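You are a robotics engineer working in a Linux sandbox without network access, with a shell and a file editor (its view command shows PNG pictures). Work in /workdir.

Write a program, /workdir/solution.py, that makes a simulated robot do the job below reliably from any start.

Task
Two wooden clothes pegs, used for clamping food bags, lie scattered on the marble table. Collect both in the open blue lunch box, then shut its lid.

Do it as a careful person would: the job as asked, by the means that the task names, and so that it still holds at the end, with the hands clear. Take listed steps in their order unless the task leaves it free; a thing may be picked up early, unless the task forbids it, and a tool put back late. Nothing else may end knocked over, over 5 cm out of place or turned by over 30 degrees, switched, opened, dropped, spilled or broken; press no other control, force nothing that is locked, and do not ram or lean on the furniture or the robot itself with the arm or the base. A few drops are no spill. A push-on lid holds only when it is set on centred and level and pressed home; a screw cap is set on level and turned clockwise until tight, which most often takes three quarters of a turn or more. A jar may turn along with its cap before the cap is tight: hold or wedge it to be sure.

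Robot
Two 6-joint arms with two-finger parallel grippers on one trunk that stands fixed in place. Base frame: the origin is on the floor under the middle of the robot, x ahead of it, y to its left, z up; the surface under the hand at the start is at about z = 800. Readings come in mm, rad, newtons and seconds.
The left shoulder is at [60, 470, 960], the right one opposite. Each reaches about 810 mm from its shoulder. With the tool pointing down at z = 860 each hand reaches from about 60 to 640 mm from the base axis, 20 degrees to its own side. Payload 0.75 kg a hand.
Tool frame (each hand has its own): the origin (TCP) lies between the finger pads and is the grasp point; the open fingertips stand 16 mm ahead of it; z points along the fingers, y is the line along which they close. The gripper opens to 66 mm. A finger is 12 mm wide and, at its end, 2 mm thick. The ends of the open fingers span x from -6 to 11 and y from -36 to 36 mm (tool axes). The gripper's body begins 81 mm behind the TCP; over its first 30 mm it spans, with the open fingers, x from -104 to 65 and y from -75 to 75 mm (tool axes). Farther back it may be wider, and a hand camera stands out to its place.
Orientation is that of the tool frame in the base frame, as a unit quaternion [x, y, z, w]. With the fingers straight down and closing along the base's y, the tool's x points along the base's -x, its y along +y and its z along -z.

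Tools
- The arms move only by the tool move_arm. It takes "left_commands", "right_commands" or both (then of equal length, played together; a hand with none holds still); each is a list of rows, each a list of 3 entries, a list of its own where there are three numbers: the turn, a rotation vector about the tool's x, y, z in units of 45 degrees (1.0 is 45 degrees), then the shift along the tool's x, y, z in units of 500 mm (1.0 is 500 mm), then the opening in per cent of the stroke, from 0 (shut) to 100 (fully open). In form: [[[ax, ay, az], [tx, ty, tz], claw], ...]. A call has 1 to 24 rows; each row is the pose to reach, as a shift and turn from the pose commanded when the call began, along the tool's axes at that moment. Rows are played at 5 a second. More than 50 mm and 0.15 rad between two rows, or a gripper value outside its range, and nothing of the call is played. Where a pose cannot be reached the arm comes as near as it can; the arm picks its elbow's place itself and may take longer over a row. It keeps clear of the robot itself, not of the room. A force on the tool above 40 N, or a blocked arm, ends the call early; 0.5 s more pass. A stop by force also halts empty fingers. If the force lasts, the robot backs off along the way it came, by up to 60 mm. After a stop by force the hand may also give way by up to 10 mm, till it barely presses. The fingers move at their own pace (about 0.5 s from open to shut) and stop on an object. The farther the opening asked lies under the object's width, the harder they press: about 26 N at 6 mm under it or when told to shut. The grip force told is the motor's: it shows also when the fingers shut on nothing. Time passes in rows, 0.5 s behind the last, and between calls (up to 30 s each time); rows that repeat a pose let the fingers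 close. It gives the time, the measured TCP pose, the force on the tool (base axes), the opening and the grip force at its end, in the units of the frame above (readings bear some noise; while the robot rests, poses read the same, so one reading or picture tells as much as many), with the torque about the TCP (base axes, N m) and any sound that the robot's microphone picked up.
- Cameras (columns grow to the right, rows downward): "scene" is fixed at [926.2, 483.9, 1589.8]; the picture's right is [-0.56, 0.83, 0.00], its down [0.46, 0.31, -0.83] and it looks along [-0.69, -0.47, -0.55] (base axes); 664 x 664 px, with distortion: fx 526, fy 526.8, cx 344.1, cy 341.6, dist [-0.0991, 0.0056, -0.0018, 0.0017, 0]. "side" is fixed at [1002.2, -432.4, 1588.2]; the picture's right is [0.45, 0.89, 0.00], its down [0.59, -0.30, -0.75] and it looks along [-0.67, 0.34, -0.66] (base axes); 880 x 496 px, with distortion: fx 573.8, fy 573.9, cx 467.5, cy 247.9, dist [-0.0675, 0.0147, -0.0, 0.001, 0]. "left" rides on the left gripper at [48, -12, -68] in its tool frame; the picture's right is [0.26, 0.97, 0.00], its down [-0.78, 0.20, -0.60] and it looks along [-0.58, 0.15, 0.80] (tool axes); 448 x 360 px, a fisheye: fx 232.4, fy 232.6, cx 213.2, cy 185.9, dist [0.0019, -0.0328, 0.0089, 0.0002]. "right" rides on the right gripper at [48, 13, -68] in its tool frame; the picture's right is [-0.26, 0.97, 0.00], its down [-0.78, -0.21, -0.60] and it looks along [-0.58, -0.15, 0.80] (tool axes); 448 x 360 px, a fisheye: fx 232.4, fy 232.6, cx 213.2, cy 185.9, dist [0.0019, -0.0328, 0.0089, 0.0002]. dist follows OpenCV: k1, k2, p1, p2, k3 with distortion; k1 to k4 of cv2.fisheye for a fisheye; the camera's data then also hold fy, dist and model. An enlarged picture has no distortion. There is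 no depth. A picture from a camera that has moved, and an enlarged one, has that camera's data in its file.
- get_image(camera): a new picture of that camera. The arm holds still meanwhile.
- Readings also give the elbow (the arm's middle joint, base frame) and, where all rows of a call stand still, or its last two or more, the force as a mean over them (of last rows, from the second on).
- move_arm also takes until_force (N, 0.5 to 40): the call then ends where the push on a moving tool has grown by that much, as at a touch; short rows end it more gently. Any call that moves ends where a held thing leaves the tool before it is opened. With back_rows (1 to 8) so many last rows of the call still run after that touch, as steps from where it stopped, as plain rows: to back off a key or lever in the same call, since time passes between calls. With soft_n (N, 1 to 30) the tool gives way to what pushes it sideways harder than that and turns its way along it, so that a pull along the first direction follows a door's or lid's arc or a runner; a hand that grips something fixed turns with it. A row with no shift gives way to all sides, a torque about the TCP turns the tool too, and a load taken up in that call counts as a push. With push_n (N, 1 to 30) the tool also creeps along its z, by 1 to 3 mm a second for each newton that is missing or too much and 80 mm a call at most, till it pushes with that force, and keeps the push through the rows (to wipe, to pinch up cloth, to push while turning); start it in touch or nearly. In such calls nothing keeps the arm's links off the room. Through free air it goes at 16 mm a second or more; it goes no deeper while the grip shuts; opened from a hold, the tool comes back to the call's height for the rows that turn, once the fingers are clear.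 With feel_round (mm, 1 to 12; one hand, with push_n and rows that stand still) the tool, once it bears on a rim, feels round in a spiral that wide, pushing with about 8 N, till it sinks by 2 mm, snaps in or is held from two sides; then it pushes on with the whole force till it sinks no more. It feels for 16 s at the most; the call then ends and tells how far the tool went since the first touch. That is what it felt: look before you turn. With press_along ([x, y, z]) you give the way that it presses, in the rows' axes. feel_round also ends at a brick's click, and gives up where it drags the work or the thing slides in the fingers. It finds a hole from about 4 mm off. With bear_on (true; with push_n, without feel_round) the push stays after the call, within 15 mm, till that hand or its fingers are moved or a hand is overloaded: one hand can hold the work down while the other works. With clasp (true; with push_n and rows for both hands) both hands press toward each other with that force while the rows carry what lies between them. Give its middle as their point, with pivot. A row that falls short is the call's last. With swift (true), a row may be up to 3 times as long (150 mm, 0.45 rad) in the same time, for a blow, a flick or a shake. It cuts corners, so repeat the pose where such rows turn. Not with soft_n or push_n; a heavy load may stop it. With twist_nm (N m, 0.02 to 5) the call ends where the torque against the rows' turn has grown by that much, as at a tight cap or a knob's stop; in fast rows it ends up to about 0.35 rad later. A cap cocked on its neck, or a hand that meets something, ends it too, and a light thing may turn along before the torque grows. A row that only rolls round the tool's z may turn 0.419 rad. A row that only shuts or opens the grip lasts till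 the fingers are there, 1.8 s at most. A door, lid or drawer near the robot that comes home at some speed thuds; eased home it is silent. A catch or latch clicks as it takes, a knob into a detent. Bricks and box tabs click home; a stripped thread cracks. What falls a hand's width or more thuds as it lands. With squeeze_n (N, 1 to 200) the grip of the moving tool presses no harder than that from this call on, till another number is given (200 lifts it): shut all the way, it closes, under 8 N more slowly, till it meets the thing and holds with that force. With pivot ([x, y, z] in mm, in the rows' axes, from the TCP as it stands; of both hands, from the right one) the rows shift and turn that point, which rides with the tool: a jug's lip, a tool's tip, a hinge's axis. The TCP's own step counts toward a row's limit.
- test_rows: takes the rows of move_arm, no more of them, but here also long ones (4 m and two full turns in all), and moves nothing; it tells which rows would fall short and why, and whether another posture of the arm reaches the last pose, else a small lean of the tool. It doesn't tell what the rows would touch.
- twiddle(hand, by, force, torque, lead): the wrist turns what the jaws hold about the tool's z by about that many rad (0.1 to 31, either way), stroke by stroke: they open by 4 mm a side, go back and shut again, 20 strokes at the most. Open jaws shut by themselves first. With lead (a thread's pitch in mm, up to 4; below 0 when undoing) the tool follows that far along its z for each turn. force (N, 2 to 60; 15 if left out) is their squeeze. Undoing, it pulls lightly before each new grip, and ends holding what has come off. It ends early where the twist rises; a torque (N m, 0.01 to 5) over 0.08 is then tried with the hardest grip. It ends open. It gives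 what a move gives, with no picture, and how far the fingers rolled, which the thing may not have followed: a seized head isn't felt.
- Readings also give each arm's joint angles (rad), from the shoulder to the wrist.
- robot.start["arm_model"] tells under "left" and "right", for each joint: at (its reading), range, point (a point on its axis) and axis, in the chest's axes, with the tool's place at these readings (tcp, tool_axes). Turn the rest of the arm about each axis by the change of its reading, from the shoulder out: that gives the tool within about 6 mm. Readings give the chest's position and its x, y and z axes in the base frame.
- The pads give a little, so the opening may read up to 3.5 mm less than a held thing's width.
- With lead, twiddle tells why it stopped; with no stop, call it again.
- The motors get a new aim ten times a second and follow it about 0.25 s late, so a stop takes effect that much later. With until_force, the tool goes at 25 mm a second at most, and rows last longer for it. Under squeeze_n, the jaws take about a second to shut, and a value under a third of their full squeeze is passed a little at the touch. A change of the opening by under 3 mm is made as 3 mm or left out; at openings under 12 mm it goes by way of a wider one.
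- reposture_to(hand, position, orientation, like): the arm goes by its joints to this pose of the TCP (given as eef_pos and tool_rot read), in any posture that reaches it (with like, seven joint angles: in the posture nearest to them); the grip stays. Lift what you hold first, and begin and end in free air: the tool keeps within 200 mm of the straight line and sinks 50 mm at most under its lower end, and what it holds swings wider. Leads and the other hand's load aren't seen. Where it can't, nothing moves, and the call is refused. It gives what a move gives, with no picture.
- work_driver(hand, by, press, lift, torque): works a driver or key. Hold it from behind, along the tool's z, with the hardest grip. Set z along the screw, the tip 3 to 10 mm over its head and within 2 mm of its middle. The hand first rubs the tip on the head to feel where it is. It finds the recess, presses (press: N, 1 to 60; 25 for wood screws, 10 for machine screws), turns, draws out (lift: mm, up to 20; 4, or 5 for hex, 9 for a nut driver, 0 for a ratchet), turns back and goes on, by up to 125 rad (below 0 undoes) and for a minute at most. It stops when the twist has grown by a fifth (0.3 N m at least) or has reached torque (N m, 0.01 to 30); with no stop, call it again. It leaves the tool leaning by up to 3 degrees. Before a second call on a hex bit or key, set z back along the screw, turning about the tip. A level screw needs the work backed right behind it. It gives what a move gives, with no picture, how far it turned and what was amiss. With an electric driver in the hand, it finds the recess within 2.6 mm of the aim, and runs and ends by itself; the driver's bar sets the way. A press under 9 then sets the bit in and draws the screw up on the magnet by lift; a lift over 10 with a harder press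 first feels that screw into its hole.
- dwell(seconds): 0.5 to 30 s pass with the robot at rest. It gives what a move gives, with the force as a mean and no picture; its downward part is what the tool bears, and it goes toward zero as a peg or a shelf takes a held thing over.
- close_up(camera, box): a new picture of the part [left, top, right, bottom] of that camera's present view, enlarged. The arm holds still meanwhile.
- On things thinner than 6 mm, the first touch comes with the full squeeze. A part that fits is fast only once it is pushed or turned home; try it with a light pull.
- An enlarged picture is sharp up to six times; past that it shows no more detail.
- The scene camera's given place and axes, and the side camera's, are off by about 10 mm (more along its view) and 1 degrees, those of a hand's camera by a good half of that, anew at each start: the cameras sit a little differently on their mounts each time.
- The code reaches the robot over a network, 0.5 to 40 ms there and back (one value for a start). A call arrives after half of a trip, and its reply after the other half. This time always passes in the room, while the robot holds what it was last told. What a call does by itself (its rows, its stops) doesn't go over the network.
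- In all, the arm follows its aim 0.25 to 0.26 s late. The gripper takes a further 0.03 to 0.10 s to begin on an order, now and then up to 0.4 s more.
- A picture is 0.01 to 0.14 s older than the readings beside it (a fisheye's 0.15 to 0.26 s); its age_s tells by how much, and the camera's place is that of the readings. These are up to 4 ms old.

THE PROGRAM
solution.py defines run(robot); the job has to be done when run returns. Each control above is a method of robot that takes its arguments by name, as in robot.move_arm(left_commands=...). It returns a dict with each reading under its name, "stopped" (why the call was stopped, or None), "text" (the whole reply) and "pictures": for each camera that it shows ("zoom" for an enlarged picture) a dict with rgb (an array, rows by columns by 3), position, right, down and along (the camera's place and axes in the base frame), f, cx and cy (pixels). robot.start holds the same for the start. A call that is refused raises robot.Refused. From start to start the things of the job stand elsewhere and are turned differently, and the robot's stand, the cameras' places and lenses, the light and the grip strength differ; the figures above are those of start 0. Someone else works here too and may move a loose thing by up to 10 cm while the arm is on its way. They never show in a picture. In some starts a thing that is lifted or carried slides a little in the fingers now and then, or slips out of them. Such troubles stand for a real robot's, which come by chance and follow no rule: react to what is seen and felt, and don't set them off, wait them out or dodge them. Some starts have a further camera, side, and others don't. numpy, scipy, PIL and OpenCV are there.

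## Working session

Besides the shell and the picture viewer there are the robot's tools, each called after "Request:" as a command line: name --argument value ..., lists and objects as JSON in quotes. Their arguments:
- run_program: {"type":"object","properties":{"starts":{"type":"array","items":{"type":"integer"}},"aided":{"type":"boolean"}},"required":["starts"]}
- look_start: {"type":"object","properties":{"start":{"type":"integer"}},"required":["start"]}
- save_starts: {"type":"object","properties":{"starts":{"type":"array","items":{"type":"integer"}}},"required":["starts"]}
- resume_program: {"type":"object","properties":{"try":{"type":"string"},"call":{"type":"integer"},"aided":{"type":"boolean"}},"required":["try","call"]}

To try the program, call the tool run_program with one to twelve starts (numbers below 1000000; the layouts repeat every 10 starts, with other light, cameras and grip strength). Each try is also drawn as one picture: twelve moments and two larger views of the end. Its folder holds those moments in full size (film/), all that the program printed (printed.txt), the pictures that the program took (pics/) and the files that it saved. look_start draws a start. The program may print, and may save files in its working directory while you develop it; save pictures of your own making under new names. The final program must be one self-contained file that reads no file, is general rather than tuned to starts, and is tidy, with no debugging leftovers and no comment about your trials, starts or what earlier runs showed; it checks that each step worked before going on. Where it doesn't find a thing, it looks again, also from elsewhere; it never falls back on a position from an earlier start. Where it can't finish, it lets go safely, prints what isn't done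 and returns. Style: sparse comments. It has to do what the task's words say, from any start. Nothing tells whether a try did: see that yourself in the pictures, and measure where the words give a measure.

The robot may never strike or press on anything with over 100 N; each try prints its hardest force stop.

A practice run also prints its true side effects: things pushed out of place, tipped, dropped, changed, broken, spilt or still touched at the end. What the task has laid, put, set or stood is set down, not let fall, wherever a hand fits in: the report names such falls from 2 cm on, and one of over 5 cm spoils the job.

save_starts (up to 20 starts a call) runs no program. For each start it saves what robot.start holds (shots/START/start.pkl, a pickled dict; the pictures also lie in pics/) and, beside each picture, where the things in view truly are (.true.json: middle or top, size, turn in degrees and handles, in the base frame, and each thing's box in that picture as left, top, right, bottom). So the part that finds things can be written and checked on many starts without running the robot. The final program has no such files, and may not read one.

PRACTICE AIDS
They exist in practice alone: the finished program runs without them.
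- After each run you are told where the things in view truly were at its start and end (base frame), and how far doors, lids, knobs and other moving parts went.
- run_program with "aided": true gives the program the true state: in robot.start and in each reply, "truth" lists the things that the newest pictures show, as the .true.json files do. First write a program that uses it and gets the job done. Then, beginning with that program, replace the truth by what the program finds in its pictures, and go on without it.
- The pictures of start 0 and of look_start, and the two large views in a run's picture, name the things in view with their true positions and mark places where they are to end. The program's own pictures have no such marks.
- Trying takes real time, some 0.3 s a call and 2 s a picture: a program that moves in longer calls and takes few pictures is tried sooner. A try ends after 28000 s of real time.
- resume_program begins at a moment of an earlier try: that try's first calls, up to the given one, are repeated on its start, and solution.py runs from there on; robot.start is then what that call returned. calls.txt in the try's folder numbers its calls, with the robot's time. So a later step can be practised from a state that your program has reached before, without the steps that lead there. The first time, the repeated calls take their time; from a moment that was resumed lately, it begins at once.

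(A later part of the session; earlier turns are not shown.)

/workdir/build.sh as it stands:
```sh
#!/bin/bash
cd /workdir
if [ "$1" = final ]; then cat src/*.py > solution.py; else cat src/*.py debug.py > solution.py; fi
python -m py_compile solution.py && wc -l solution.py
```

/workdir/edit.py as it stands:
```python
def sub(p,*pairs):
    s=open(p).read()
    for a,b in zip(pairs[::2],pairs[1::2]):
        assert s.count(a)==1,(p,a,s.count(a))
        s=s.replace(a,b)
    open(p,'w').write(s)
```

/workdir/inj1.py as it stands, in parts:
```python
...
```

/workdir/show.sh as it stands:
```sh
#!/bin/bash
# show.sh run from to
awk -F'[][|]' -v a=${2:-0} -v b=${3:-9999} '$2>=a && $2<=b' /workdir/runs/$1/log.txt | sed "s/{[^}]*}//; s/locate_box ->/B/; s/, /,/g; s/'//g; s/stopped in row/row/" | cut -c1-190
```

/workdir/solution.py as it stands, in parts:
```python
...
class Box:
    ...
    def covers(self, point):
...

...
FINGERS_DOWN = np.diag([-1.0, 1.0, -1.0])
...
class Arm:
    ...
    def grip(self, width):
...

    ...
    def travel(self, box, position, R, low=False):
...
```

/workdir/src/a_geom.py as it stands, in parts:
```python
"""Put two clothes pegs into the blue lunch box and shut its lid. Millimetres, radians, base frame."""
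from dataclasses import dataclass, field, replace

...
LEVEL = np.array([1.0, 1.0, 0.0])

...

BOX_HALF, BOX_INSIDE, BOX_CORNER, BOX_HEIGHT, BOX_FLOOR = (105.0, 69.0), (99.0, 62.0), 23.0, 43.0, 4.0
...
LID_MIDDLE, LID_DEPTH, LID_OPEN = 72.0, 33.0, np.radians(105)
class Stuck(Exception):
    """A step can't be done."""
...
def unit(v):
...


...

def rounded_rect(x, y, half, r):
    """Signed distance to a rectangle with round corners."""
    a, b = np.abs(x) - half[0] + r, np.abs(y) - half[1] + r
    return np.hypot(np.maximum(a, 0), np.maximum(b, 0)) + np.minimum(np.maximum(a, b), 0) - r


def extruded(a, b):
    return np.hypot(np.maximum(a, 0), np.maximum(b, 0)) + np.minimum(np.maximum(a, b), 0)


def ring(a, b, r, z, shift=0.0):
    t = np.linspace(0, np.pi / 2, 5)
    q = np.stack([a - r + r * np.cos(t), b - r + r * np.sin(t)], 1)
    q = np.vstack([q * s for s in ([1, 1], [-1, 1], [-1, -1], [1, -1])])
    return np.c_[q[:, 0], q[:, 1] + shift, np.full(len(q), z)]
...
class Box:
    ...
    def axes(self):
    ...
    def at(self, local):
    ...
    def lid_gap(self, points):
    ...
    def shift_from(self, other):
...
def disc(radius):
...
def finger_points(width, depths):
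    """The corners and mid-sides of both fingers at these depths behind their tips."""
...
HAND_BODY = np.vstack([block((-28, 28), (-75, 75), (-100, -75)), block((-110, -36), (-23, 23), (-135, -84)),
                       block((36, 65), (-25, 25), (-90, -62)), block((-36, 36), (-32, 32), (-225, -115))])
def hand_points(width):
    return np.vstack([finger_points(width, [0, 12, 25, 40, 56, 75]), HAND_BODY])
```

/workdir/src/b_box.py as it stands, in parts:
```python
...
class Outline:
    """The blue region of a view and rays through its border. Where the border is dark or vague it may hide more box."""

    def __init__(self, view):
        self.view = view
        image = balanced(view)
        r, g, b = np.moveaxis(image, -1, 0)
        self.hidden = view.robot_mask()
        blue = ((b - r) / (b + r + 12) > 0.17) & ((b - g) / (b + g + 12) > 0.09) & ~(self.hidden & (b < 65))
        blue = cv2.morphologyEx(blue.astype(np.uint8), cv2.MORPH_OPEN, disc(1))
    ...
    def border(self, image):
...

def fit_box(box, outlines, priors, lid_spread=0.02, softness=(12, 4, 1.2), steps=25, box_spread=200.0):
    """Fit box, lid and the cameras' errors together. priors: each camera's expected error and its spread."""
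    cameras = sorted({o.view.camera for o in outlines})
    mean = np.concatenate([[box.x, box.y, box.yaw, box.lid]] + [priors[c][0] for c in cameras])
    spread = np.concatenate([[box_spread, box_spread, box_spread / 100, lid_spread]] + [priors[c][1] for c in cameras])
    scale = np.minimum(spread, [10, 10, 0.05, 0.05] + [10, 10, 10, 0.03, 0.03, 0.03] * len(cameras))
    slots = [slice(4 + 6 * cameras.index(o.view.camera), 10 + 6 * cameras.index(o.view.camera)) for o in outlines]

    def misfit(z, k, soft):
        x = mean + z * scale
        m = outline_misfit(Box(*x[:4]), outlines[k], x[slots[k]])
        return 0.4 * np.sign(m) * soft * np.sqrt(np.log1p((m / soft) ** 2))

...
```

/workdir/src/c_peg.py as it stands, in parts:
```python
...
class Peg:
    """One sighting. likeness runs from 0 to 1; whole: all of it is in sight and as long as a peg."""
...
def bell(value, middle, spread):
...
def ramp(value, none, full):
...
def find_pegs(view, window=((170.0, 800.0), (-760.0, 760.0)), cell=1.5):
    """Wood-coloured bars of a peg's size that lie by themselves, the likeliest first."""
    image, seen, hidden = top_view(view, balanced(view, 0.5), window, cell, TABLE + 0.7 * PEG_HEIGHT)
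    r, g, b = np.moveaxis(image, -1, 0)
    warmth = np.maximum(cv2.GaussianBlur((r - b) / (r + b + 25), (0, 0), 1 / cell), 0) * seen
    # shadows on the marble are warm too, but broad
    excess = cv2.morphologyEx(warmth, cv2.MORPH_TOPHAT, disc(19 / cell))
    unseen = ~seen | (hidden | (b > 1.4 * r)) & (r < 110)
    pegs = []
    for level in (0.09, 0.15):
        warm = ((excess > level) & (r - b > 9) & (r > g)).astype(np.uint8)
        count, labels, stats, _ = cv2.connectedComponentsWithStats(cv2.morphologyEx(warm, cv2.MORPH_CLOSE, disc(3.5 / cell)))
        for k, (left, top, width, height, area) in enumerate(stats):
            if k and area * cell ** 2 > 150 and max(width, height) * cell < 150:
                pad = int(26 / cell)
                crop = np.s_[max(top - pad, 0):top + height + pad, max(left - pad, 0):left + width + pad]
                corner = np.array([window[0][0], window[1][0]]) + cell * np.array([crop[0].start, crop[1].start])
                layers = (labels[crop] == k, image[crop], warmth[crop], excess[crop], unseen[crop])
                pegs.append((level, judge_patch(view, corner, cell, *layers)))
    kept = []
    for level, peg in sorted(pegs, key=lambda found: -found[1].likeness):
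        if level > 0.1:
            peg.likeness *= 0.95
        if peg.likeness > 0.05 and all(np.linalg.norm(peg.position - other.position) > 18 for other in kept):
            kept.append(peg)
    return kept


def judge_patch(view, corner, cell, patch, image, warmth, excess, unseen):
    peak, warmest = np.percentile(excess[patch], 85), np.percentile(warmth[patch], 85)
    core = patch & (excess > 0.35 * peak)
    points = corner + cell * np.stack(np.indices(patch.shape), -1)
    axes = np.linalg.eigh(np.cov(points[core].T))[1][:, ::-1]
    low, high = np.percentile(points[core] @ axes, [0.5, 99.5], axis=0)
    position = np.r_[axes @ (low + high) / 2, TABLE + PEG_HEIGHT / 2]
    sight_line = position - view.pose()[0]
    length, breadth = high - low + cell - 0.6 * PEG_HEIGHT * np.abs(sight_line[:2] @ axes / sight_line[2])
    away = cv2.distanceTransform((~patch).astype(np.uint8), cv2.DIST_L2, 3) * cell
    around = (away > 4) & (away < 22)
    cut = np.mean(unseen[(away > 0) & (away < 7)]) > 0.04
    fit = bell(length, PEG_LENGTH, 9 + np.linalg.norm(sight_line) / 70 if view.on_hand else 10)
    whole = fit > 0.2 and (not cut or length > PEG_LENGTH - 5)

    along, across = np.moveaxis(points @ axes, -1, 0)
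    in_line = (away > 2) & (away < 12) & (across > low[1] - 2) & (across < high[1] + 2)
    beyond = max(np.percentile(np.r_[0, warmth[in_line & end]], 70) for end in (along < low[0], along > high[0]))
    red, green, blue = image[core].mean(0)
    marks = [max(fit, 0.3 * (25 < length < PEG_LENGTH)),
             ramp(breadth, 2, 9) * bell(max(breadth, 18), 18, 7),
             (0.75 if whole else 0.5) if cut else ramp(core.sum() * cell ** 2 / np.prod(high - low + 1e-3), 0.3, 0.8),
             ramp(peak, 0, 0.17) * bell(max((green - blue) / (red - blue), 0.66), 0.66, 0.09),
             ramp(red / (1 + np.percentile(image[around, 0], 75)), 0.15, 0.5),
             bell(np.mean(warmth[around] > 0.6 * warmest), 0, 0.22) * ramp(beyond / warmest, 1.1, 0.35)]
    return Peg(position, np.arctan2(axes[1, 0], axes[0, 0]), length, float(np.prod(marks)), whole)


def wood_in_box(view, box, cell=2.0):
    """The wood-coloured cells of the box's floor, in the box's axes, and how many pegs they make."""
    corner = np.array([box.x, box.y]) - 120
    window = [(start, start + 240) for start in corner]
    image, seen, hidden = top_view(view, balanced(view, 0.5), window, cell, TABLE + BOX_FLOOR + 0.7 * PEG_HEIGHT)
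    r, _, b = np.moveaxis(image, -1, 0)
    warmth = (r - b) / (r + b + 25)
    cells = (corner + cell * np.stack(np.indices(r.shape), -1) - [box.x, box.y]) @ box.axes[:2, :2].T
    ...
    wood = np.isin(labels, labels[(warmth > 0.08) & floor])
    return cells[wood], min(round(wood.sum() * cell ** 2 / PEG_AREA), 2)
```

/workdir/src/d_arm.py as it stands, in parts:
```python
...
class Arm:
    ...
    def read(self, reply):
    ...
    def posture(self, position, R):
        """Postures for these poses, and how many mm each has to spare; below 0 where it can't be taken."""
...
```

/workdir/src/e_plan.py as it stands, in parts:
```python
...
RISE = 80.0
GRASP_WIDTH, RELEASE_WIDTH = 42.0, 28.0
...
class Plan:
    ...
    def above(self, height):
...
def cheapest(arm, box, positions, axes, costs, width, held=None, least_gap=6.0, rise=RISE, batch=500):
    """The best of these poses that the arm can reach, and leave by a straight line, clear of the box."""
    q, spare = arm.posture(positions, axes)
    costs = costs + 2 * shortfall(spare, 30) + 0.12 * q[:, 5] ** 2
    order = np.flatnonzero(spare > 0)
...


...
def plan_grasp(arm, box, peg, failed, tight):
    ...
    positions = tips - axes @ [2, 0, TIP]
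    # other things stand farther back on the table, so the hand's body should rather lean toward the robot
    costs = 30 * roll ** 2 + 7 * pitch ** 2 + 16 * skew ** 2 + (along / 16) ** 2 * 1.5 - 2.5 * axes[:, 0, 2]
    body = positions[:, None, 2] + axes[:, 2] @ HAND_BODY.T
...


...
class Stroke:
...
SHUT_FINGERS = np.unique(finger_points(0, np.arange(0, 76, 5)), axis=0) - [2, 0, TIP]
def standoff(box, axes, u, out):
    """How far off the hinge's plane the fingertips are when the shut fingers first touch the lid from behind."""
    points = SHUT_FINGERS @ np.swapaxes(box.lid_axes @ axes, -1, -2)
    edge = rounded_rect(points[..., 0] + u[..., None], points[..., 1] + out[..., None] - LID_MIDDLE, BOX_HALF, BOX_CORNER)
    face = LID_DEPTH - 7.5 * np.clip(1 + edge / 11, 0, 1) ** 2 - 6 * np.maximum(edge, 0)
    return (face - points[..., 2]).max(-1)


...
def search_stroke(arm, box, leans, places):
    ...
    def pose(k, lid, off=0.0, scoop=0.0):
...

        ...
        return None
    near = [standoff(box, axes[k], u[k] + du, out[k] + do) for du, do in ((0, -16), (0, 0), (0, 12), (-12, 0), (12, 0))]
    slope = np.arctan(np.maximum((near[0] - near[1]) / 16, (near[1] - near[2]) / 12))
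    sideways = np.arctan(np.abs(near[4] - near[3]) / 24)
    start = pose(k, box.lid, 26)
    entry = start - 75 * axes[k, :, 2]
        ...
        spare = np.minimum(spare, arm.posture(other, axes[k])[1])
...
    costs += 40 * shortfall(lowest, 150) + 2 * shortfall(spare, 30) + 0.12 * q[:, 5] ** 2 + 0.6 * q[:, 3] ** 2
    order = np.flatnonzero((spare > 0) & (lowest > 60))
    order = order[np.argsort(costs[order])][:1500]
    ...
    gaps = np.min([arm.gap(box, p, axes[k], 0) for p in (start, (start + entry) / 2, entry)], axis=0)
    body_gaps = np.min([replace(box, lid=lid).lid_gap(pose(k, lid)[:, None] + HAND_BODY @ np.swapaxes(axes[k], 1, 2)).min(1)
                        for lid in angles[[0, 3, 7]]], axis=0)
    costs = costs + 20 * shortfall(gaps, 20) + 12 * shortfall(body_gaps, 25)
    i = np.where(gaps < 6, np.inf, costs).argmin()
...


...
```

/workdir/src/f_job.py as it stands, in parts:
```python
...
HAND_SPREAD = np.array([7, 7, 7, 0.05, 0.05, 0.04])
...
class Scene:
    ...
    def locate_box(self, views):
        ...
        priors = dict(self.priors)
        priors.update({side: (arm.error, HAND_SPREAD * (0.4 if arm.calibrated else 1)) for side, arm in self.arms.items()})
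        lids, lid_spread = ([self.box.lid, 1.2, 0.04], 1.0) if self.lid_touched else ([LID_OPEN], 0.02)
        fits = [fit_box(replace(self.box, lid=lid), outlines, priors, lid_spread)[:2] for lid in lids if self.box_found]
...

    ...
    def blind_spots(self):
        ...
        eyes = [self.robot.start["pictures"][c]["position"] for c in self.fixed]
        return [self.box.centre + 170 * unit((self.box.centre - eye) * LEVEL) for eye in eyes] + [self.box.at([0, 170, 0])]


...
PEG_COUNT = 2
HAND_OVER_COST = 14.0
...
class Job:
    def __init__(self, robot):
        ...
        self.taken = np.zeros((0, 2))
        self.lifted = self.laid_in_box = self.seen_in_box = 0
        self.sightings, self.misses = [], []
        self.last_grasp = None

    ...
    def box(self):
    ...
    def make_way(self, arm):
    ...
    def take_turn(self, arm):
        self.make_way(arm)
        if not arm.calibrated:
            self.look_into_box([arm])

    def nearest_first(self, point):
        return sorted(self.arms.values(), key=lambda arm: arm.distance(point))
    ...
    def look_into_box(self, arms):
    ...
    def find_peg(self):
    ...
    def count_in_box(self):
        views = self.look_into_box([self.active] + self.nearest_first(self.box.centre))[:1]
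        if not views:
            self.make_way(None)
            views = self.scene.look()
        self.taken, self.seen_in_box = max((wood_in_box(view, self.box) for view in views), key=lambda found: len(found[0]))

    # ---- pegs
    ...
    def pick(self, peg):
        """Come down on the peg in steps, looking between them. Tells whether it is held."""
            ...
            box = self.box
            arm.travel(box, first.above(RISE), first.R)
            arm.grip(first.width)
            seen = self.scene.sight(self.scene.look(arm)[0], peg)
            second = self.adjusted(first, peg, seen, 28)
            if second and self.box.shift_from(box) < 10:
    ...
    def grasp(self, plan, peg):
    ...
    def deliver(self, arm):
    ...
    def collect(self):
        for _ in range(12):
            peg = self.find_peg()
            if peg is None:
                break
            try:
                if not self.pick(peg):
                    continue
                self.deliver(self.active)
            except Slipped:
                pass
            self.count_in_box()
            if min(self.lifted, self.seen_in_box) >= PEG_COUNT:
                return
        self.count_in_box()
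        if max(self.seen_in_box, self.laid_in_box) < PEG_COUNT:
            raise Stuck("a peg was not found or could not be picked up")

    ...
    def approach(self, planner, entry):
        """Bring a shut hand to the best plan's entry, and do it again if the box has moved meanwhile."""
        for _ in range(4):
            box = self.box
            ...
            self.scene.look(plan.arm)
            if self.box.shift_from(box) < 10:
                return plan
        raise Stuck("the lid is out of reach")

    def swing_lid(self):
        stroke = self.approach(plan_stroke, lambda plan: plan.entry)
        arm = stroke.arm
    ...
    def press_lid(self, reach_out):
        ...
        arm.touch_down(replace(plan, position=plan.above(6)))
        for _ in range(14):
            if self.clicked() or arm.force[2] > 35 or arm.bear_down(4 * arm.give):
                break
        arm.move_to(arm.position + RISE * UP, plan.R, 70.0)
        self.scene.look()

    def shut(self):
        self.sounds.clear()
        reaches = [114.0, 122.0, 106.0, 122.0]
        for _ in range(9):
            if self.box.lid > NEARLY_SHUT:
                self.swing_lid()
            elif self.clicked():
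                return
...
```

```bash
cd /workdir && export OMP_NUM_THREADS=1 OPENBLAS_NUM_THREADS=1 && cp -r src /tmp/src_bak2 && python - <<'E'
from edit import sub
sub('src/a_geom.py','''from dataclasses import''','''from contextlib import suppress
from dataclasses import''',
'''    return np.vstack([finger_points(width, [0, 12, 25, 40, 56, 75]), HAND_BODY])

''','''    return np.vstack([finger_points(width, [0, 12, 25, 40, 56, 75]), HAND_BODY])
''',
'''def rounded_rect(x, y, half, r):
    """Signed distance to a rectangle with round corners."""
    a, b = np.abs(x) - half[0] + r, np.abs(y) - half[1] + r
    return np.hypot(np.maximum(a, 0), np.maximum(b, 0)) + np.minimum(np.maximum(a, b), 0) - r


def extruded(a, b):
    return np.hypot(np.maximum(a, 0), np.maximum(b, 0)) + np.minimum(np.maximum(a, b), 0)
''','''def extruded(a, b):
    return np.hypot(np.maximum(a, 0), np.maximum(b, 0)) + np.minimum(np.maximum(a, b), 0)


def rounded_rect(x, y, half, r):
    """Signed distance to a rectangle with round corners."""
    return extruded(np.abs(x) - half[0] + r, np.abs(y) - half[1] + r) - r
''',
'''PEG_LENGTH, PEG_WIDTH, PEG_HEIGHT, PEG_AREA = 72.0, 12.0, 10.0, 1250.0
''','''PEG_LENGTH, PEG_WIDTH, PEG_HEIGHT = 72.0, 12.0, 10.0
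PEG_IMAGE_AREA = 1250.0
''')
sub('src/b_box.py',', steps=25, box_spread=200.0):',', steps=25):','[[box_spread, box_spread, box_spread / 100, lid_spread]]','[[200, 200, 2, lid_spread]]',
'''    """The blue region of a view and rays through its border. Where the border is dark or vague it may hide more box."""''',
'''    """The blue region of a view and rays through its border. Where that isn't firm, more of the box may be hidden."""''')
sub('src/c_peg.py','/ PEG_AREA), 2)\n','/ PEG_IMAGE_AREA), 2)\n',
'''        count, labels, stats, _ = cv2.connectedComponentsWithStats(cv2.morphologyEx(warm, cv2.MORPH_CLOSE, disc(3.5 / cell)))
''','''        warm = cv2.morphologyEx(warm, cv2.MORPH_CLOSE, disc(3.5 / cell))
        _, labels, stats, _ = cv2.connectedComponentsWithStats(warm)
''',
'''    for level in (0.09, 0.15):
''','''    for level, weight in ((0.09, 1.0), (0.15, 0.95)):
''',
'''                layers = (labels[crop] == k, image[crop], warmth[crop], excess[crop], unseen[crop])
                pegs.append((level, judge_patch(view, corner, cell, *layers)))
    kept = []
    for level, peg in sorted(pegs, key=lambda found: -found[1].likeness):
        if level > 0.1:
            peg.likeness *= 0.95
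''','''                layers = (labels[crop] == k, image[crop], warmth[crop], excess[crop], unseen[crop])
                pegs.append(judge_patch(view, corner, cell, *layers))
                pegs[-1].likeness *= weight
    kept = []
    for peg in sorted(pegs, key=lambda peg: -peg.likeness):
''',
'''    unseen = ~seen | (hidden | (b > 1.4 * r)) & (r < 110)
''','''    unseen = ~seen | ((hidden | (b > 1.4 * r)) & (r < 110))
''',
'''    marks = [max(fit, 0.3 * (25 < length < PEG_LENGTH)),
             ramp(breadth, 2, 9) * bell(max(breadth, 18), 18, 7),
             (0.75 if whole else 0.5) if cut else ramp(core.sum() * cell ** 2 / np.prod(high - low + 1e-3), 0.3, 0.8),
             ramp(peak, 0, 0.17) * bell(max((green - blue) / (red - blue), 0.66), 0.66, 0.09),
             ramp(red / (1 + np.percentile(image[around, 0], 75)), 0.15, 0.5),
             bell(np.mean(warmth[around] > 0.6 * warmest), 0, 0.22) * ramp(beyond / warmest, 1.1, 0.35)]
    return Peg(position, np.arctan2(axes[1, 0], axes[0, 0]), length, float(np.prod(marks)), whole)
''','''    size = max(fit, 0.3 * (25 < length < PEG_LENGTH)) * ramp(breadth, 2, 9) * bell(max(breadth, 18), 18, 7)
    shape = (0.75 if whole else 0.5) if cut else ramp(core.sum() * cell ** 2 / np.prod(high - low + 1e-3), 0.3, 0.8)
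    colour = ramp(peak, 0, 0.17) * bell(max((green - blue) / (red - blue), 0.66), 0.66, 0.09)
    light = ramp(red / (1 + np.percentile(image[around, 0], 75)), 0.15, 0.5)
    alone = bell(np.mean(warmth[around] > 0.6 * warmest), 0, 0.22) * ramp(beyond / warmest, 1.1, 0.35)
    return Peg(position, np.arctan2(axes[1, 0], axes[0, 0]), length, size * shape * colour * light * alone, whole)
''')
sub('src/e_plan.py',
'''    q, spare = arm.posture(positions, axes)
    costs = costs + 2''','''    if not len(positions):
        return None
    q, spare = arm.posture(positions, axes)
    costs = costs + 2''',
'''    points = SHUT_FINGERS @ np.swapaxes(box.lid_axes @ axes, -1, -2)
    edge = rounded_rect(points[..., 0] + u[..., None], points[..., 1] + out[..., None] - LID_MIDDLE, BOX_HALF, BOX_CORNER)
    face = LID_DEPTH - 7.5 * np.clip(1 + edge / 11, 0, 1) ** 2 - 6 * np.maximum(edge, 0)
    return (face - points[..., 2]).max(-1)
''','''    x, y, z = np.moveaxis(SHUT_FINGERS @ np.swapaxes(box.lid_axes @ axes, -1, -2), -1, 0)
    edge = rounded_rect(x + u[..., None], y + out[..., None] - LID_MIDDLE, BOX_HALF, BOX_CORNER)
    face = LID_DEPTH - 7.5 * np.clip(1 + edge / 11, 0, 1) ** 2 - 6 * np.maximum(edge, 0)
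    return (face - z).max(-1)
''',
'''    near = [standoff(box, axes[k], u[k] + du, out[k] + do) for du, do in ((0, -16), (0, 0), (0, 12), (-12, 0), (12, 0))]
    slope = np.arctan(np.maximum((near[0] - near[1]) / 16, (near[1] - near[2]) / 12))
    sideways = np.arctan(np.abs(near[4] - near[3]) / 24)
''','''    lower, middle, higher = (standoff(box, axes[k], u[k], out[k] + step) for step in (-16, 0, 12))
    left, right = (standoff(box, axes[k], u[k] + step, out[k]) for step in (-12, 12))
    slope = np.arctan(np.maximum((lower - middle) / 16, (middle - higher) / 12))
    sideways = np.arctan(np.abs(right - left) / 24)
''',
'''    costs = 22 * np.maximum(slope, 0) ** 2 + 2.5 * sideways ** 2 + 0.8 * (u[k] / 72) ** 2 + 3 * (np.abs(u[k]) > 80) + ((112 - out[k]) / 34) ** 2
''','''    costs = 22 * np.maximum(slope, 0) ** 2 + 2.5 * sideways ** 2
    costs += 0.8 * (u[k] / 72) ** 2 + 3 * (np.abs(u[k]) > 80) + ((112 - out[k]) / 34) ** 2
''',
'''    body_gaps = np.min([replace(box, lid=lid).lid_gap(pose(k, lid)[:, None] + HAND_BODY @ np.swapaxes(axes[k], 1, 2)).min(1)
                        for lid in angles[[0, 3, 7]]], axis=0)
''','''    body = HAND_BODY @ np.swapaxes(axes[k], 1, 2)
    body_gaps = np.min([replace(box, lid=lid).lid_gap(pose(k, lid)[:, None] + body).min(1)
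                        for lid in angles[[0, 3, 7]]], axis=0)
''',
'''    # other things stand farther back on the table, so the hand's body should rather lean toward the robot
''','''    # a hand that leans toward the robot keeps off the things at the back of the table
''')
sub('src/f_job.py',
'''        priors.update({side: (arm.error, HAND_SPREAD * (0.4 if arm.calibrated else 1)) for side, arm in self.arms.items()})
''','''        for side, arm in self.arms.items():
            priors[side] = arm.error, HAND_SPREAD * (0.4 if arm.calibrated else 1)
''',
'''        return [self.box.centre + 170 * unit((self.box.centre - eye) * LEVEL) for eye in eyes] + [self.box.at([0, 170, 0])]
''','''        ways = [unit((self.box.centre - eye) * LEVEL) for eye in eyes] + [self.box.axes[1]]
        return [self.box.centre + 170 * way for way in ways]
''',
'''        views = self.look_into_box([self.active] + self.nearest_first(self.box.centre))[:1]
''','''        arms = sorted(self.nearest_first(self.box.centre), key=lambda arm: arm is not self.active)
        views = self.look_into_box(arms)[:1]
''',
'''        self.taken, self.seen_in_box = max((wood_in_box(view, self.box) for view in views), key=lambda found: len(found[0]))
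''','''        found = [wood_in_box(view, self.box) for view in views]
        self.taken, self.seen_in_box = max(found, key=lambda wood: len(wood[0]))
''',
'''        for _ in range(12):
            peg = self.find_peg()
            if peg is None:
                break
            try:
                if not self.pick(peg):
                    continue
                self.deliver(self.active)
            except Slipped:
                pass
            self.count_in_box()
            if min(self.lifted, self.seen_in_box) >= PEG_COUNT:
                return
        self.count_in_box()
''','''        for _ in range(14):
            if self.lifted:
                self.count_in_box()
            if min(self.lifted, self.seen_in_box) >= PEG_COUNT:
                return
            peg = self.find_peg()
            if peg is None:
                break
            with suppress(Slipped):
                if self.pick(peg):
                    self.deliver(self.active)
        self.count_in_box()
''',
'''        """Bring a shut hand to the best plan's entry, and do it again if the box has moved meanwhile."""
''','''        """Bring a shut hand to the best plan's entry. If the box has moved meanwhile, check its contents and go again."""
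''',
'''            if self.box.shift_from(box) < 10:
                return plan
        raise Stuck("the lid is out of reach")
''','''            if self.box.shift_from(box) < 10:
                return plan
            if not self.scene.lid_touched:
                self.collect()
        raise Stuck("the lid is out of reach")
''')
E
python - <<'E'
import glob,re,ast,collections
src=''.join(open(f).read() for f in sorted(glob.glob('/workdir/src/*.py')))
for i,l in enumerate(src.split('\n')):
    if len(l)>120: print('LONG',i+1,len(l),l[:70])
t=ast.parse(src); words=collections.Counter(re.findall(r'\w+',src))
names={n.name for n in ast.walk(t) if isinstance(n,(ast.FunctionDef,ast.ClassDef))}|{n.id for n in ast.walk(t) if isinstance(n,ast.Name) and isinstance(n.ctx,ast.Store)}|{n.attr for n in ast.walk(t) if isinstance(n,ast.Attribute) and isinstance(n.ctx,ast.Store)}
print('once:',[n for n in names if words[n]==1])
for f in ast.walk(t):
    if isinstance(f,ast.FunctionDef):
        st={n.id for n in ast.walk(f) if isinstance(n,ast.Name) and isinstance(n.ctx,ast.Store)}|{a.arg for a in f.args.args}; ld={n.id for n in ast.walk(f) if isinstance(n,ast.Name) and isinstance(n.ctx,ast.Load)}
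        if st-ld-{'_','self'}: print(f.name,st-ld-{'_'})
for m in re.finditer(r'\n\n\n\n|[^\n]\n\n# ---|[^\n]\n# ---',src): print('spacing at line',src[:m.start()].count('\n')+1)
E
```

```text
LONG 1322 122         """Bring a shut hand to the best plan's entry. If the box has 
once: ['__post_init__']
spacing at line 1000
```

```bash
cd /workdir && python - <<'E'
from edit import sub
sub('src/f_job.py',
'''        """Bring a shut hand to the best plan's entry. If the box has moved meanwhile, check its contents and go again."""
''','''        """Bring a shut hand to the best plan's entry. If the box has moved meanwhile, count again and go again."""
''',
'''                self.make_way(arm)
                arm.travel(self.box, plan.position, plan.R)
''','''                self.make_way(arm)
                arm.travel(self.box, plan.position, plan.R)
                if arm.width < 4:
                    arm.grip(RELEASE_WIDTH)
''',
'''            arm.travel(box, first.above(RISE), first.R)
            arm.grip(first.width)
''','''            arm.grip(first.width)
            arm.travel(box, first.above(RISE), first.R)
''')
s=open('src/f_job.py').read(); print(repr(s[:80])); s=open('src/e_plan.py').read(); print(repr(s[:30]),repr(s[-60:]))
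import glob
for i,f in enumerate(sorted(glob.glob('src/*.py'))):
    s=open(f).read().strip('\n')+'\n'
    open(f,'w').write(('\n\n' if i else '')+s)
E
./build.sh final; grep -n "^# ---" -B3 solution.py | grep -c '^[0-9]*-$'; grep -n "#" solution.py | grep -v "# ------"; sed -n '/^class Job/,$p' solution.py | sed -n '95,215p'
```

```text
'\n\n# ---------------------------------------------------------------- what the ca'
'\n# ---------------------------' 'an is not None), key=lambda plan: plan.cost, default=None)\n\n'
1398 solution.py
18
450:    # shadows on the marble are warm too, but broad
849:    # a hand that leans toward the robot keeps off the things at the back of the table
893:    # the first peg goes toward an end of the box, which leaves room for the second
1059:        if box.lid < NEARLY_SHUT:  # a shut box looks the same from front and back
1140:    # ---- looking about
1208:    # ---- pegs
1264:        # a little pressure keeps slanting fingers on the table as they close
1320:    # ---- the lid
    def count_in_box(self):
        arms = sorted(self.nearest_first(self.box.centre), key=lambda arm: arm is not self.active)
        views = self.look_into_box(arms)[:1]
        if not views:
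            self.make_way(None)
            views = self.scene.look()
        found = [wood_in_box(view, self.box) for view in views]
        self.taken, self.seen_in_box = max(found, key=lambda wood: len(wood[0]))

    # ---- pegs

    def choose_grasp(self, peg):
        plans = []
        for tight in (False, True):
            for arm in self.arms.values():
                grasp = plan_grasp(arm, self.box, peg, self.missed(peg), tight)
                if grasp:
                    put = plan_in_box(arm, self.box, peg_in_hand(grasp.position, grasp.R, peg), self.taken)
                    plans.append(replace(grasp, cost=grasp.cost + min(put.cost if put else np.inf, HAND_OVER_COST)))
            if any(plan.cost < 22 for plan in plans):
                break
        return best_of(plans)

    def adjusted(self, plan, before, now, reach):
        """The grasp moved along with the peg, unless that is gone or lies too differently for it."""
        if now is None or not now.matches(before, reach):
            return None
        plan = plan.following(before, now)
        return plan if plan.arm.gap(self.box, plan.position, plan.R, plan.width) > -3 else None

    def pick(self, peg):
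        """Come down on the peg in steps, looking between them. Tells whether it is held."""
        for _ in range(4):
            first = self.choose_grasp(peg)
            if first is None:
                self.misses.append((peg.position, np.eye(3)))
                return False
            arm = first.arm
            self.take_turn(arm)
            box = self.box
            arm.grip(first.width)
            arm.travel(box, first.above(RISE), first.R)
            seen = self.scene.sight(self.scene.look(arm)[0], peg)
            second = self.adjusted(first, peg, seen, 28)
            if second and self.box.shift_from(box) < 10:
                peg = seen
                arm.close_in(second.above(RISE - 15), second.R)
                arm.close_in(second.above(32), second.R)
                seen = self.scene.sight(self.scene.view(arm.side), peg)
                last = self.adjusted(second, peg, seen, 15)
                if last and (peg.whole or seen.whole) and self.grasp(last, seen):
                    return True
                arm.move_to(second.above(RISE), second.R)
                self.scene.look()
                seen = None if last else seen
            if seen is None:
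                break
            peg = seen
        self.misses.append((peg.position, first.R))
        return False

    def grasp(self, plan, peg):
        arm = plan.arm
        arm.close_in(plan.above(16), plan.R)
        arm.touch_down(plan)
        # a little pressure keeps slanting fingers on the table as they close
        arm.bear_down(7 * arm.give + min(16 * abs(plan.R[2, 1]), 12 * arm.give))
        arm.grip(0)
        if not 5 < arm.width < 19:
            arm.grip(plan.width)
            return False
        arm.held, self.last_grasp = peg_in_hand(arm.position, arm.R, peg), plan
        self.lifted += 1
        arm.move_to(plan.above(RISE), plan.R, 80.0)
        return True

    def set_down(self, plan, slack):
        """From over the plan's pose. The fingers open only where the hand gets within slack of it."""
        arm = plan.arm
        arm.settle(plan.above(RISE - 10), plan.R)
        arm.close_in(plan.above(45), plan.R)
        arm.close_in(plan.above(22), plan.R)
        if arm.touch_down(plan) < slack:
            arm.held = None
            arm.grip(plan.width)
        arm.move_to(plan.above(RISE), plan.R, 70.0)
        return arm.held is None

    def deliver(self, arm):
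        for attempt in range(5):
            box = self.box
            plan = plan_in_box(arm, box, arm.held, self.taken)
            if plan is None or plan.cost > HAND_OVER_COST + 3:
                plan = plan_hand_over(arm, box, arm.held, self.last_grasp.position, self.sightings) or plan
            if plan is None:
                break
            arm.travel(box, plan.above(RISE), plan.R, low=True)
            view = self.scene.look(arm)[0]
            if self.box.shift_from(box) > 10:
                self.taken = wood_in_box(view, self.box)[0]
            elif self.set_down(plan, 12 + 3 * attempt):
                self.laid_in_box += box.covers(plan.position)
                return
        raise Stuck("found no way to set the peg down in the box")

    def collect(self):
        for _ in range(14):
            if self.lifted:
                self.count_in_box()
            if min(self.lifted, self.seen_in_box) >= PEG_COUNT:
                return
            peg = self.find_peg()
            if peg is None:
                break
            with suppress(Slipped):
                if self.pick(peg):
                    self.deliver(self.active)
        self.count_in_box()
        if max(self.seen_in_box, self.laid_in_box) < PEG_COUNT:
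            raise Stuck("a peg was not found or could not be picked up")
```

```bash
cd /workdir && python - <<'E'
from edit import sub
sub('src/f_job.py',
'''        self.lifted = self.laid_in_box = self.seen_in_box = 0
''','''        self.lifted = self.laid_in_box = self.seen_in_box = 0
        self.hand_over_cost = HAND_OVER_COST
''',
'''                    plans.append(replace(grasp, cost=grasp.cost + min(put.cost if put else np.inf, HAND_OVER_COST)))
''','''                    onward = min(put.cost if put else np.inf, self.hand_over_cost)
                    plans.append(replace(grasp, cost=grasp.cost + onward))
''',
'''plan.cost > HAND_OVER_COST + 3:''','''plan.cost > self.hand_over_cost + 3:''',
'''                self.laid_in_box += box.covers(plan.position)
                return
''','''                inside = box.covers(plan.position)
                self.laid_in_box += inside
                self.hand_over_cost = HAND_OVER_COST + (0 if inside else self.hand_over_cost)
                return
''',
'''            if first is None:
                self.misses.append((peg.position, np.eye(3)))
                return False
''','''            if first is None:
                break
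''',
'''        self.misses.append((peg.position, first.R))
''','''        self.misses.append((peg.position, first.R if first else FINGERS_DOWN))
''')
E
./build.sh && cat inj1.py >> solution.py
```

```text
1473 solution.py
```

Request:
run_program --starts '[91,93,96,98]' --aided true

```text
start 91: the program ran to its end; ended at 216 s after 163 calls; force stops 0; side effects: none; picture: runs/016_start91/film.png
truly, at the start (base frame, mm): clothes peg middle [456.0, 343.0, 805.0], turned -41.0 degrees; lunch box middle [437.0, -56.0, 821.0], turned -7.0 degrees; clothes peg middle [465.0, -248.0, 805.0], turned 72.0 degrees; lunch box lid middle [451.0, 55.0, 910.0], turned to 105.0 degrees (shut 0.0, open 105.0)
truly, at the end (base frame, mm): clothes peg middle [410.0, -73.0, 809.0], turned -6.0 degrees; lunch box middle [437.0, -58.0, 821.0], turned -7.0 degrees; clothes peg middle [460.0, -38.0, 810.0], turned -6.0 degrees; lunch box lid middle [437.0, -60.0, 867.0], turned to -0.0 degrees (shut 0.0, open 105.0); banana middle [650.0, 580.0, 819.0], turned -78.0 degrees
truly, parts that move: lunch box lid turns from 0 (shut) to 105 (open) degrees: 105 at the start, -0 to 105 on the way, -0 at the end; dial turns from 0 (shut) to 355 (open) degrees: 0 at the start, 0 to 0 on the way, 0 at the end; linen drawer slides from 0 (shut) to 340 (open) mm: 0 at the start, 0 to 0 on the way, 0 at the end; cutlery drawer slides from 0 (shut) to 340 (open) mm: 0 at the start, 0 to 0 on the way, 0 at the end
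Both pegs are in the lunch box and its lid is shut.

start 93: the program ran to its end; ended at 229 s after 172 calls; force stops 0; side effects: none; picture: runs/016_start93/film.png
truly, at the start (base frame, mm): clothes peg middle [386.0, 278.0, 805.0], turned 167.0 degrees; lunch box middle [346.0, 3.0, 821.0], turned 158.0 degrees; clothes peg middle [472.0, -180.0, 805.0], turned 158.0 degrees; lunch box lid middle [304.0, -101.0, 910.0], turned to 105.0 degrees (shut 0.0, open 105.0)
truly, at the end (base frame, mm): clothes peg middle [330.0, -1.0, 809.0], turned 161.0 degrees; lunch box middle [339.0, -9.0, 821.0], turned 159.0 degrees; clothes peg middle [383.0, -31.0, 809.0], turned -109.0 degrees; lunch box lid middle [340.0, -6.0, 867.0], turned to -0.0 degrees (shut 0.0, open 105.0); dial middle [570.0, 470.0, 848.0], turned to 0.0 degrees (shut 0.0, open 355.0); banana middle [550.0, 630.0, 819.0], turned -78.0 degrees; kitchen timer middle [570.0, 470.0, 817.0], turned -102.0 degrees; lolly stick middle [564.0, -385.0, 821.0], turned -87.0 degrees; teaspoon middle [580.0, -520.0, 807.0], turned 5.0 degrees; lolly stick middle [584.0, -385.0, 821.0], turned -92.0 degrees; lolly stick middle [605.0, -385.0, 821.0], turned -88.0 degrees; saucer middle [595.0, -385.0, 810.0], turned -90.0 degrees
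truly, parts that move: lunch box lid turns from 0 (shut) to 105 (open) degrees: 105 at the start, -0 to 105 on the way, -0 at the end; dial turns from 0 (shut) to 355 (open) degrees: 0 at the start, 0 to 0 on the way, 0 at the end
Both pegs are in the lunch box and its lid is shut.

start 96: the program ran to its end; ended at 302 s after 241 calls; force stops 0; side effects: none; picture: runs/016_start96/film.png
truly, at the start (base frame, mm): clothes peg middle [468.0, 72.0, 805.0], turned -23.0 degrees; lunch box middle [367.0, -124.0, 821.0], turned -50.0 degrees; clothes peg middle [289.0, -427.0, 805.0], turned 162.0 degrees; lunch box lid middle [452.0, -51.0, 910.0], turned to 105.0 degrees (shut 0.0, open 105.0); lolly stick middle [564.0, -335.0, 821.0], turned -87.0 degrees; lolly stick middle [584.0, -335.0, 821.0], turned -92.0 degrees; lolly stick middle [605.0, -335.0, 821.0], turned -88.0 degrees; saucer middle [595.0, -335.0, 810.0], turned -90.0 degrees; teaspoon middle [580.0, -470.0, 807.0], turned 5.0 degrees; lolly stick middle [626.0, -335.0, 821.0], turned -94.0 degrees; silicone spatula middle [620.0, -570.0, 806.0], turned -8.0 degrees
truly, at the end (base frame, mm): clothes peg middle [118.0, 157.0, 51.0], turned -39.0 degrees; lunch box middle [364.0, -127.0, 821.0], turned -49.0 degrees; clothes peg middle [337.0, -105.0, 809.0], turned -48.0 degrees; lunch box lid middle [448.0, -54.0, 910.0], turned to 105.0 degrees (shut 0.0, open 105.0); dial middle [570.0, 520.0, 848.0], turned to 0.0 degrees (shut 0.0, open 355.0); banana middle [550.0, 680.0, 819.0], turned -78.0 degrees; kitchen timer middle [570.0, 520.0, 817.0], turned -102.0 degrees; teaspoon middle [580.0, -470.0, 807.0], turned 5.0 degrees; lolly stick middle [564.0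, -335.0, 821.0], turned -87.0 degrees; lolly stick middle [584.0, -335.0, 821.0], turned -92.0 degrees; silicone spatula middle [620.0, -570.0, 806.0], turned -8.0 degrees
truly, parts that move: lunch box lid turns from 0 (shut) to 105 (open) degrees: 105 at the start, 105 to 105 on the way, 105 at the end; dial turns from 0 (shut) to 355 (open) degrees: 0 at the start, 0 to 0 on the way, 0 at the end; linen drawer slides from 0 (shut) to 340 (open) mm: 0 at the start, 0 to 0 on the way, 0 at the end; cutlery drawer slides from 0 (shut) to 340 (open) mm: 0 at the start, 0 to 0 on the way, 0 at the end
Not done: the pegs are not both in the box and its lid is open (a peg was not found or could not be picked up).

start 98: the program ran to its end; ended at 275 s after 214 calls; force stops 0; side effects: none; picture: runs/016_start98/film.png
truly, at the start (base frame, mm): clothes peg middle [432.0, 292.0, 805.0], turned -101.0 degrees; lunch box middle [421.0, 19.0, 821.0], turned 39.0 degrees; clothes peg middle [468.0, -217.0, 805.0], turned -51.0 degrees; lunch box lid middle [351.0, 106.0, 910.0], turned to 105.0 degrees (shut 0.0, open 105.0)
truly, at the end (base frame, mm): clothes peg middle [469.0, 17.0, 809.0], turned 36.0 degrees; lunch box middle [427.0, 15.0, 822.0], turned 36.0 degrees; clothes peg middle [433.0, -76.0, 805.0], turned -143.0 degrees; lunch box lid middle [362.0, 106.0, 910.0], turned to 105.0 degrees (shut 0.0, open 105.0); dial middle [620.0, 520.0, 848.0], turned to 0.0 degrees (shut 0.0, open 355.0); kitchen timer middle [620.0, 520.0, 817.0], turned -102.0 degrees; banana middle [600.0, 680.0, 819.0], turned -78.0 degrees
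truly, parts that move: lunch box lid turns from 0 (shut) to 105 (open) degrees: 105 at the start, 105 to 105 on the way, 105 at the end; dial turns from 0 (shut) to 355 (open) degrees: 0 at the start, 0 to 0 on the way, 0 at the end; linen drawer slides from 0 (shut) to 340 (open) mm: 0 at the start, 0 to 0 on the way, 0 at the end; cutlery drawer slides from 0 (shut) to 340 (open) mm: 0 at the start, 0 to 0 on the way, 0 at the end
Not done: the pegs are not both in the box and its lid is open (found no way to set the peg down in the box).
```

```bash
cd /workdir && python brief.py 016 | cut -c1-620; ./show.sh 016_start96 88 135 | cut -c1-150
```

```text
91 | c2.3 t1 Gr10.9 P(c33.2,g32) t5 N(0,0) | c9.6 t4 Gr11.2 N(0,0) | c7.9 t-1 Gl10.9 P(c7.8,g13) t0 N(1,1296) | c2.6 t-1 Gr9.2 P(c2.3,g25) t3 N(2,2596) | Al0.5 | Ar0.0 click t-4
93 | c4.1 t1 Gr11.2 P(c14.9,g3) t-3 N(0,0) | c1.9 t-1 Gl11.2 N(0,0) | c9.8 t2 Gl11.2 P(c1.8,g24) t-4 N(1,1120) | c4.4 t-1 Gl11.2 P(c4.4,g24) t-6 N(2,2656) | Ar0.6 | Al0.1 click t-7
96 | c2.3 t-1 Gr11.1 P(c0.2,g35) t3 N(0,0) | c12.5 t3 Gl11.1 <65:'heard: thud'> N(0,0) | c2.4 t3 Gr11.1 P(c2.1,g24) t-6 N(1,1080) find0.63 | c3.8 !sight150 N(1,1084) find0.65 | c4.5 !sight195 N(1,1080) findNone N(1,1092)
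98 | c2.5 t0 Gr10.9 P(c19.8,g27) t-5 N(0,0) | c5.3 t0 Gr10.9 <63:'heard: thud'> N(0,0) | c7.1 t-1 Gl10.9 P(c6.8,g14) t-4 N(1,1352) find0.74 | c11.8 t5 Gr14.5 q0.85@173 q0.87@178 q0.87@182 P(c6.4,g19) <186:"right hand out of reach, approached as far as the arm can: row 5 (row 5: the arm would meet the robot's body; short by 5.0 mm and 0.0 rad)"> <187:"right hand out of reach, approached as far as the arm can: row 2 (row 2: the arm would meet the robot's body; short by 6.0 mm and 0.0 rad)"> <188:"right hand out of reach, approached as far as the arm can: row 2 (row 2: the arm would meet the robot's body; short by 6
[88|116]    reply [row 7 (right hand): touch]
[88|116] touch_down -> ([-1,-3,3],F,[-5,-16,-2])
[89|117] bear_down -> (11,[268,68,821],F,[3,9,12])
[91|121] grasp -> (True,right,11.1,[1,0,15],[266,59,865],[[118,157,51],[266,75,865]])
[94|126] travel -> (right,[334,-121,909],off,[1,5,9],[1,-1,0])
[97|127] B [350,-138,311,104] q0.99  true[367,-124,-50] 105.0 right[-8,-4,-12][-0.8,2.3,-1.1]
[97|127] set_down (right [334,-121,829] c2.1 tilt8 roll8,[-23,-1,29],24)
[101|133]    reply [row 11 (right hand): touch]
[101|133] touch_down -> ([5,3,-6],F,[1,-1,-1])
[103|137] set_down -> (True,[([118,157,51],0),([337,-105,809],0)])
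[105|141] travel -> (right,[340,-153,1108],off,[-2,-2,-13],[1,-1,1])
[108|142] B [345,-142,311,104] q0.98  true[364,-127,-49] 105.0 right[-5,-2,-9][0.5,0.5,-1.2]
[108|142] count_in_box -> (1,1080)
[111|143] B [346,-142,311,104] q0.98  true[364,-127,-49] 105.0 right[-5,-2,-8][0.5,0.5,-1.2]
[112|147] travel -> (right,[299,-544,1110],off,[3,-5,-19],[3,-2,1])
[113|147] B [346,-142,311,104] q0.99  true[364,-127,-49] 105.0
[114|150] travel -> (right,[174,-224,1028],off,[3,-3,-4],[3,-3,0])
[117|151] B [347,-142,311,104] q1.00  true[364,-127,-49] 105.0 right[-9,-2,-6][0.6,1.0,-0.1]
[118|155] travel -> (right,[490,-272,975],off,[1,4,1],[2,-2,1])
[121|156] B [347,-142,311,105] q0.98  true[364,-127,-49] 105.0 right[-14,-1,-4][1.2,1.7,0.1]
[122|161] travel -> (right,[383,-516,1028],off,[6,2,-19],[3,-1,1])
[125|162] B [346,-142,311,104] q0.99  true[364,-127,-49] 105.0 right[-14,-1,-4][1.2,1.7,0.1]
[126|165] travel -> (right,[387,-274,1028],off,[-1,-1,-1],[3,-2,0])
[129|166] B [344,-141,311,104] q0.98  true[364,-127,-49] 105.0 right[-7,-5,-2][-0.1,-1.0,-0.4]
[130|168] travel -> (right,[299,-544,1110],off,[4,-5,-20],[3,-2,1])
[132|173] travel -> (left,[370,63,1018],off,[7,4,6],[-1,-1,1])
[135|174] B [346,-142,311,105] q0.97  true[364,-127,-49] 105.0 left[-9,-20,5][-0.4,-3.4,-2.9]
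```

```bash
cd /workdir && ./show.sh 016_start98 60 220 | grep -v "reply \[row" | grep -v "travel" | cut -c1-140 | head -70
```

```text
[61|78] grasp -> (True,right,10.9,[8,0,13],[419,-145,870],[[432,292,805],[427,-141,872]])
[63|81]    reply [heard: thud]
[63|81] INJECTED DROP
[69|87] B [418,17,39,105] q0.98  true[421,19,39] 105.0 right[-4,-6,3][-0.4,3.3,1.1]
[69|87] count_in_box -> (0,0)
[72|88] B [419,17,39,105] q0.98  true[421,19,39] 105.0 right[-4,-6,3][-0.3,3.3,1.0]
[72|88] find_peg -> [434,289] 79 L72 k0.99 err[2,-3,0] -0
[72|88] choose_grasp -> left [435,291,817] c7.1 tilt0 roll0
[79|99] B [418,17,39,105] q0.98  true[421,19,39] 105.0 left[-9,3,15][0.1,2.3,0.1]
[79|99] sight -> [417,297] 78 L73 k1.00 err[-15,5,0] -1
[83|102] sight -> [416,295] 79 L73 k0.99 err[-16,3,0] -0
[85|106] touch_down -> ([1,-1,-1],F,[-3,2,3])
[86|107] bear_down -> (5,[417,296,816],F,[-5,2,9])
[88|111] grasp -> (True,left,10.9,[0,0,11],[410,296,874],[[417,292,874],[430,-69,805]])
[95|123] B [418,17,39,105] q0.99  true[421,19,39] 105.0 left[-9,3,15][0.1,2.3,0.1]
[95|123] set_down (left [446,14,827] c6.8 tilt16 roll10,[20,-20,27],14)
[101|132] touch_down -> ([-4,0,-4],F,[-10,13,-2])
[103|135] set_down -> (True,[([459,21,809],0),([430,-69,805],180)])
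[108|141] B [418,19,39,104] q0.98  true[420,20,39] 105.0 left[-9,4,15][0.0,2.2,0.2]
[108|141] count_in_box -> (1,1352)
[111|142] B [417,19,39,104] q0.98  true[420,20,39] 105.0 left[-10,4,15][-0.0,2.2,0.2]
[113|146] B [417,19,39,104] q0.98  true[420,20,39] 105.0
[118|152] B [417,19,39,104] q0.98  true[420,20,39] 105.0 right[-5,-6,2][-0.5,3.7,0.9]
[125|163] B [416,19,39,105] q0.96  true[420,20,39] 105.0 left[-9,4,15][0.3,2.8,0.9]
[129|166] B [417,19,39,104] q0.98  true[420,20,39] 105.0 left[-9,4,15][0.2,2.5,0.9]
[134|172] B [417,19,39,104] q0.98  true[420,20,39] 105.0 right[-5,-6,2][-0.5,3.7,0.9]
[138|176] B [417,18,39,104] q0.98  true[420,20,39] 105.0 right[-5,-4,4][2.0,3.3,1.4]
[144|184] B [417,19,39,104] q0.98  true[420,20,39] 105.0 left[-9,4,12][-0.1,2.1,0.6]
[149|189] B [417,19,39,104] q0.99  true[420,20,39] 105.0 left[-9,4,13][-0.7,2.1,0.8]
[153|193] B [417,19,39,104] q0.98  true[420,20,39] 105.0 left[-9,4,13][-0.7,2.1,0.8]
[153|193] find_peg -> [425,-73] 39 L70 k0.74 err[-5,-4,0] -1
[153|193] choose_grasp -> right [425,-72,818] c11.8 tilt7 roll2
[160|203] B [417,19,39,104] q0.97  true[420,20,39] 105.0 right[-4,-6,4][1.6,3.7,1.7]
[160|203] sight -> [426,-69] 40 L71 k0.75 err[-4,0,0] 0
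[164|207] sight -> [429,-71] 39 L73 k0.75 err[-1,-2,0] -1
[166|210] touch_down -> ([1,4,5],F,[-4,-5,-2])
[167|211] bear_down -> (10,[431,-65,823],F,[0,0,7])
[169|219] grasp -> (True,right,14.5,[7,0,17],[433,-72,856],[[474,10,853],[439,-75,857]])
[173|222] B [311,105,56,108] q0.85  true[418,76,37] 105.0 right[-4,-6,4][1.6,3.7,1.7]
[178|227] B [158,203,76,105] q0.87  true[290,141,56] 105.0 right[-4,-6,4][1.6,3.7,1.7]
[182|232] B [158,203,76,105] q0.87  true[162,225,45] 105.0 right[-4,-6,4][1.6,3.7,1.7]
[182|232] set_down (right [156,180,832] c6.4 tilt24 roll16,[-23,-3,32],19)
[186|238]    reply ["right hand out of reach,approached as far as the arm can: row 5 (row 5: the arm would meet the robots body; short by 5.
[187|238]    reply ["right hand out of reach,approached as far as the arm can: row 2 (row 2: the arm would meet the robots body; short by 6.
[188|239]    reply ["right hand out of reach,approached as far as the arm can: row 2 (row 2: the arm would meet the robots body; short by 6.
[188|239] touch_down -> ([2,-4,21],F,[0,-14,8])
[189|241] set_down -> (False,[([181,231,863],3),([160,140,861],170)])
[193|244] B [89,268,61,105] q0.89  true[142,222,47] 105.0 right[-4,-6,4][1.6,3.7,1.7]
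[197|248] B [89,268,61,105] q0.89  true[29,68,88] 105.0 right[-4,-6,4][1.6,3.7,1.7]
[197|248] set_down (right [88,24,823] c0.1 tilt8 roll0,[-214,-117,23],83)
[201|253]    reply ["right hand out of reach,approached as far as the arm can: row 3 (row 3: the arm would meet the robots body; short by 6.
[202|254]    reply ["right hand out of reach,approached as far as the arm can: row 2 (row 2: the arm would meet the robots body; short by 6.
[203|255]    reply ["right hand out of reach,approached as far as the arm can: row 2 (row 2: the arm would meet the robots body; short by 6.
[203|255] touch_down -> ([1,2,30],F,[2,3,8])
[204|256] set_down -> (False,[([53,92,856],8),([96,8,861],178)])
[206|261] set_down (right [429,-70,818] c11.8 tilt7 roll2,[-132,-461,18],311)
[210|267] touch_down -> ([1,0,4],F,[-6,-8,-1])
[212|270] set_down -> (True,[([469,17,809],0),([433,-76,805],180)])
```

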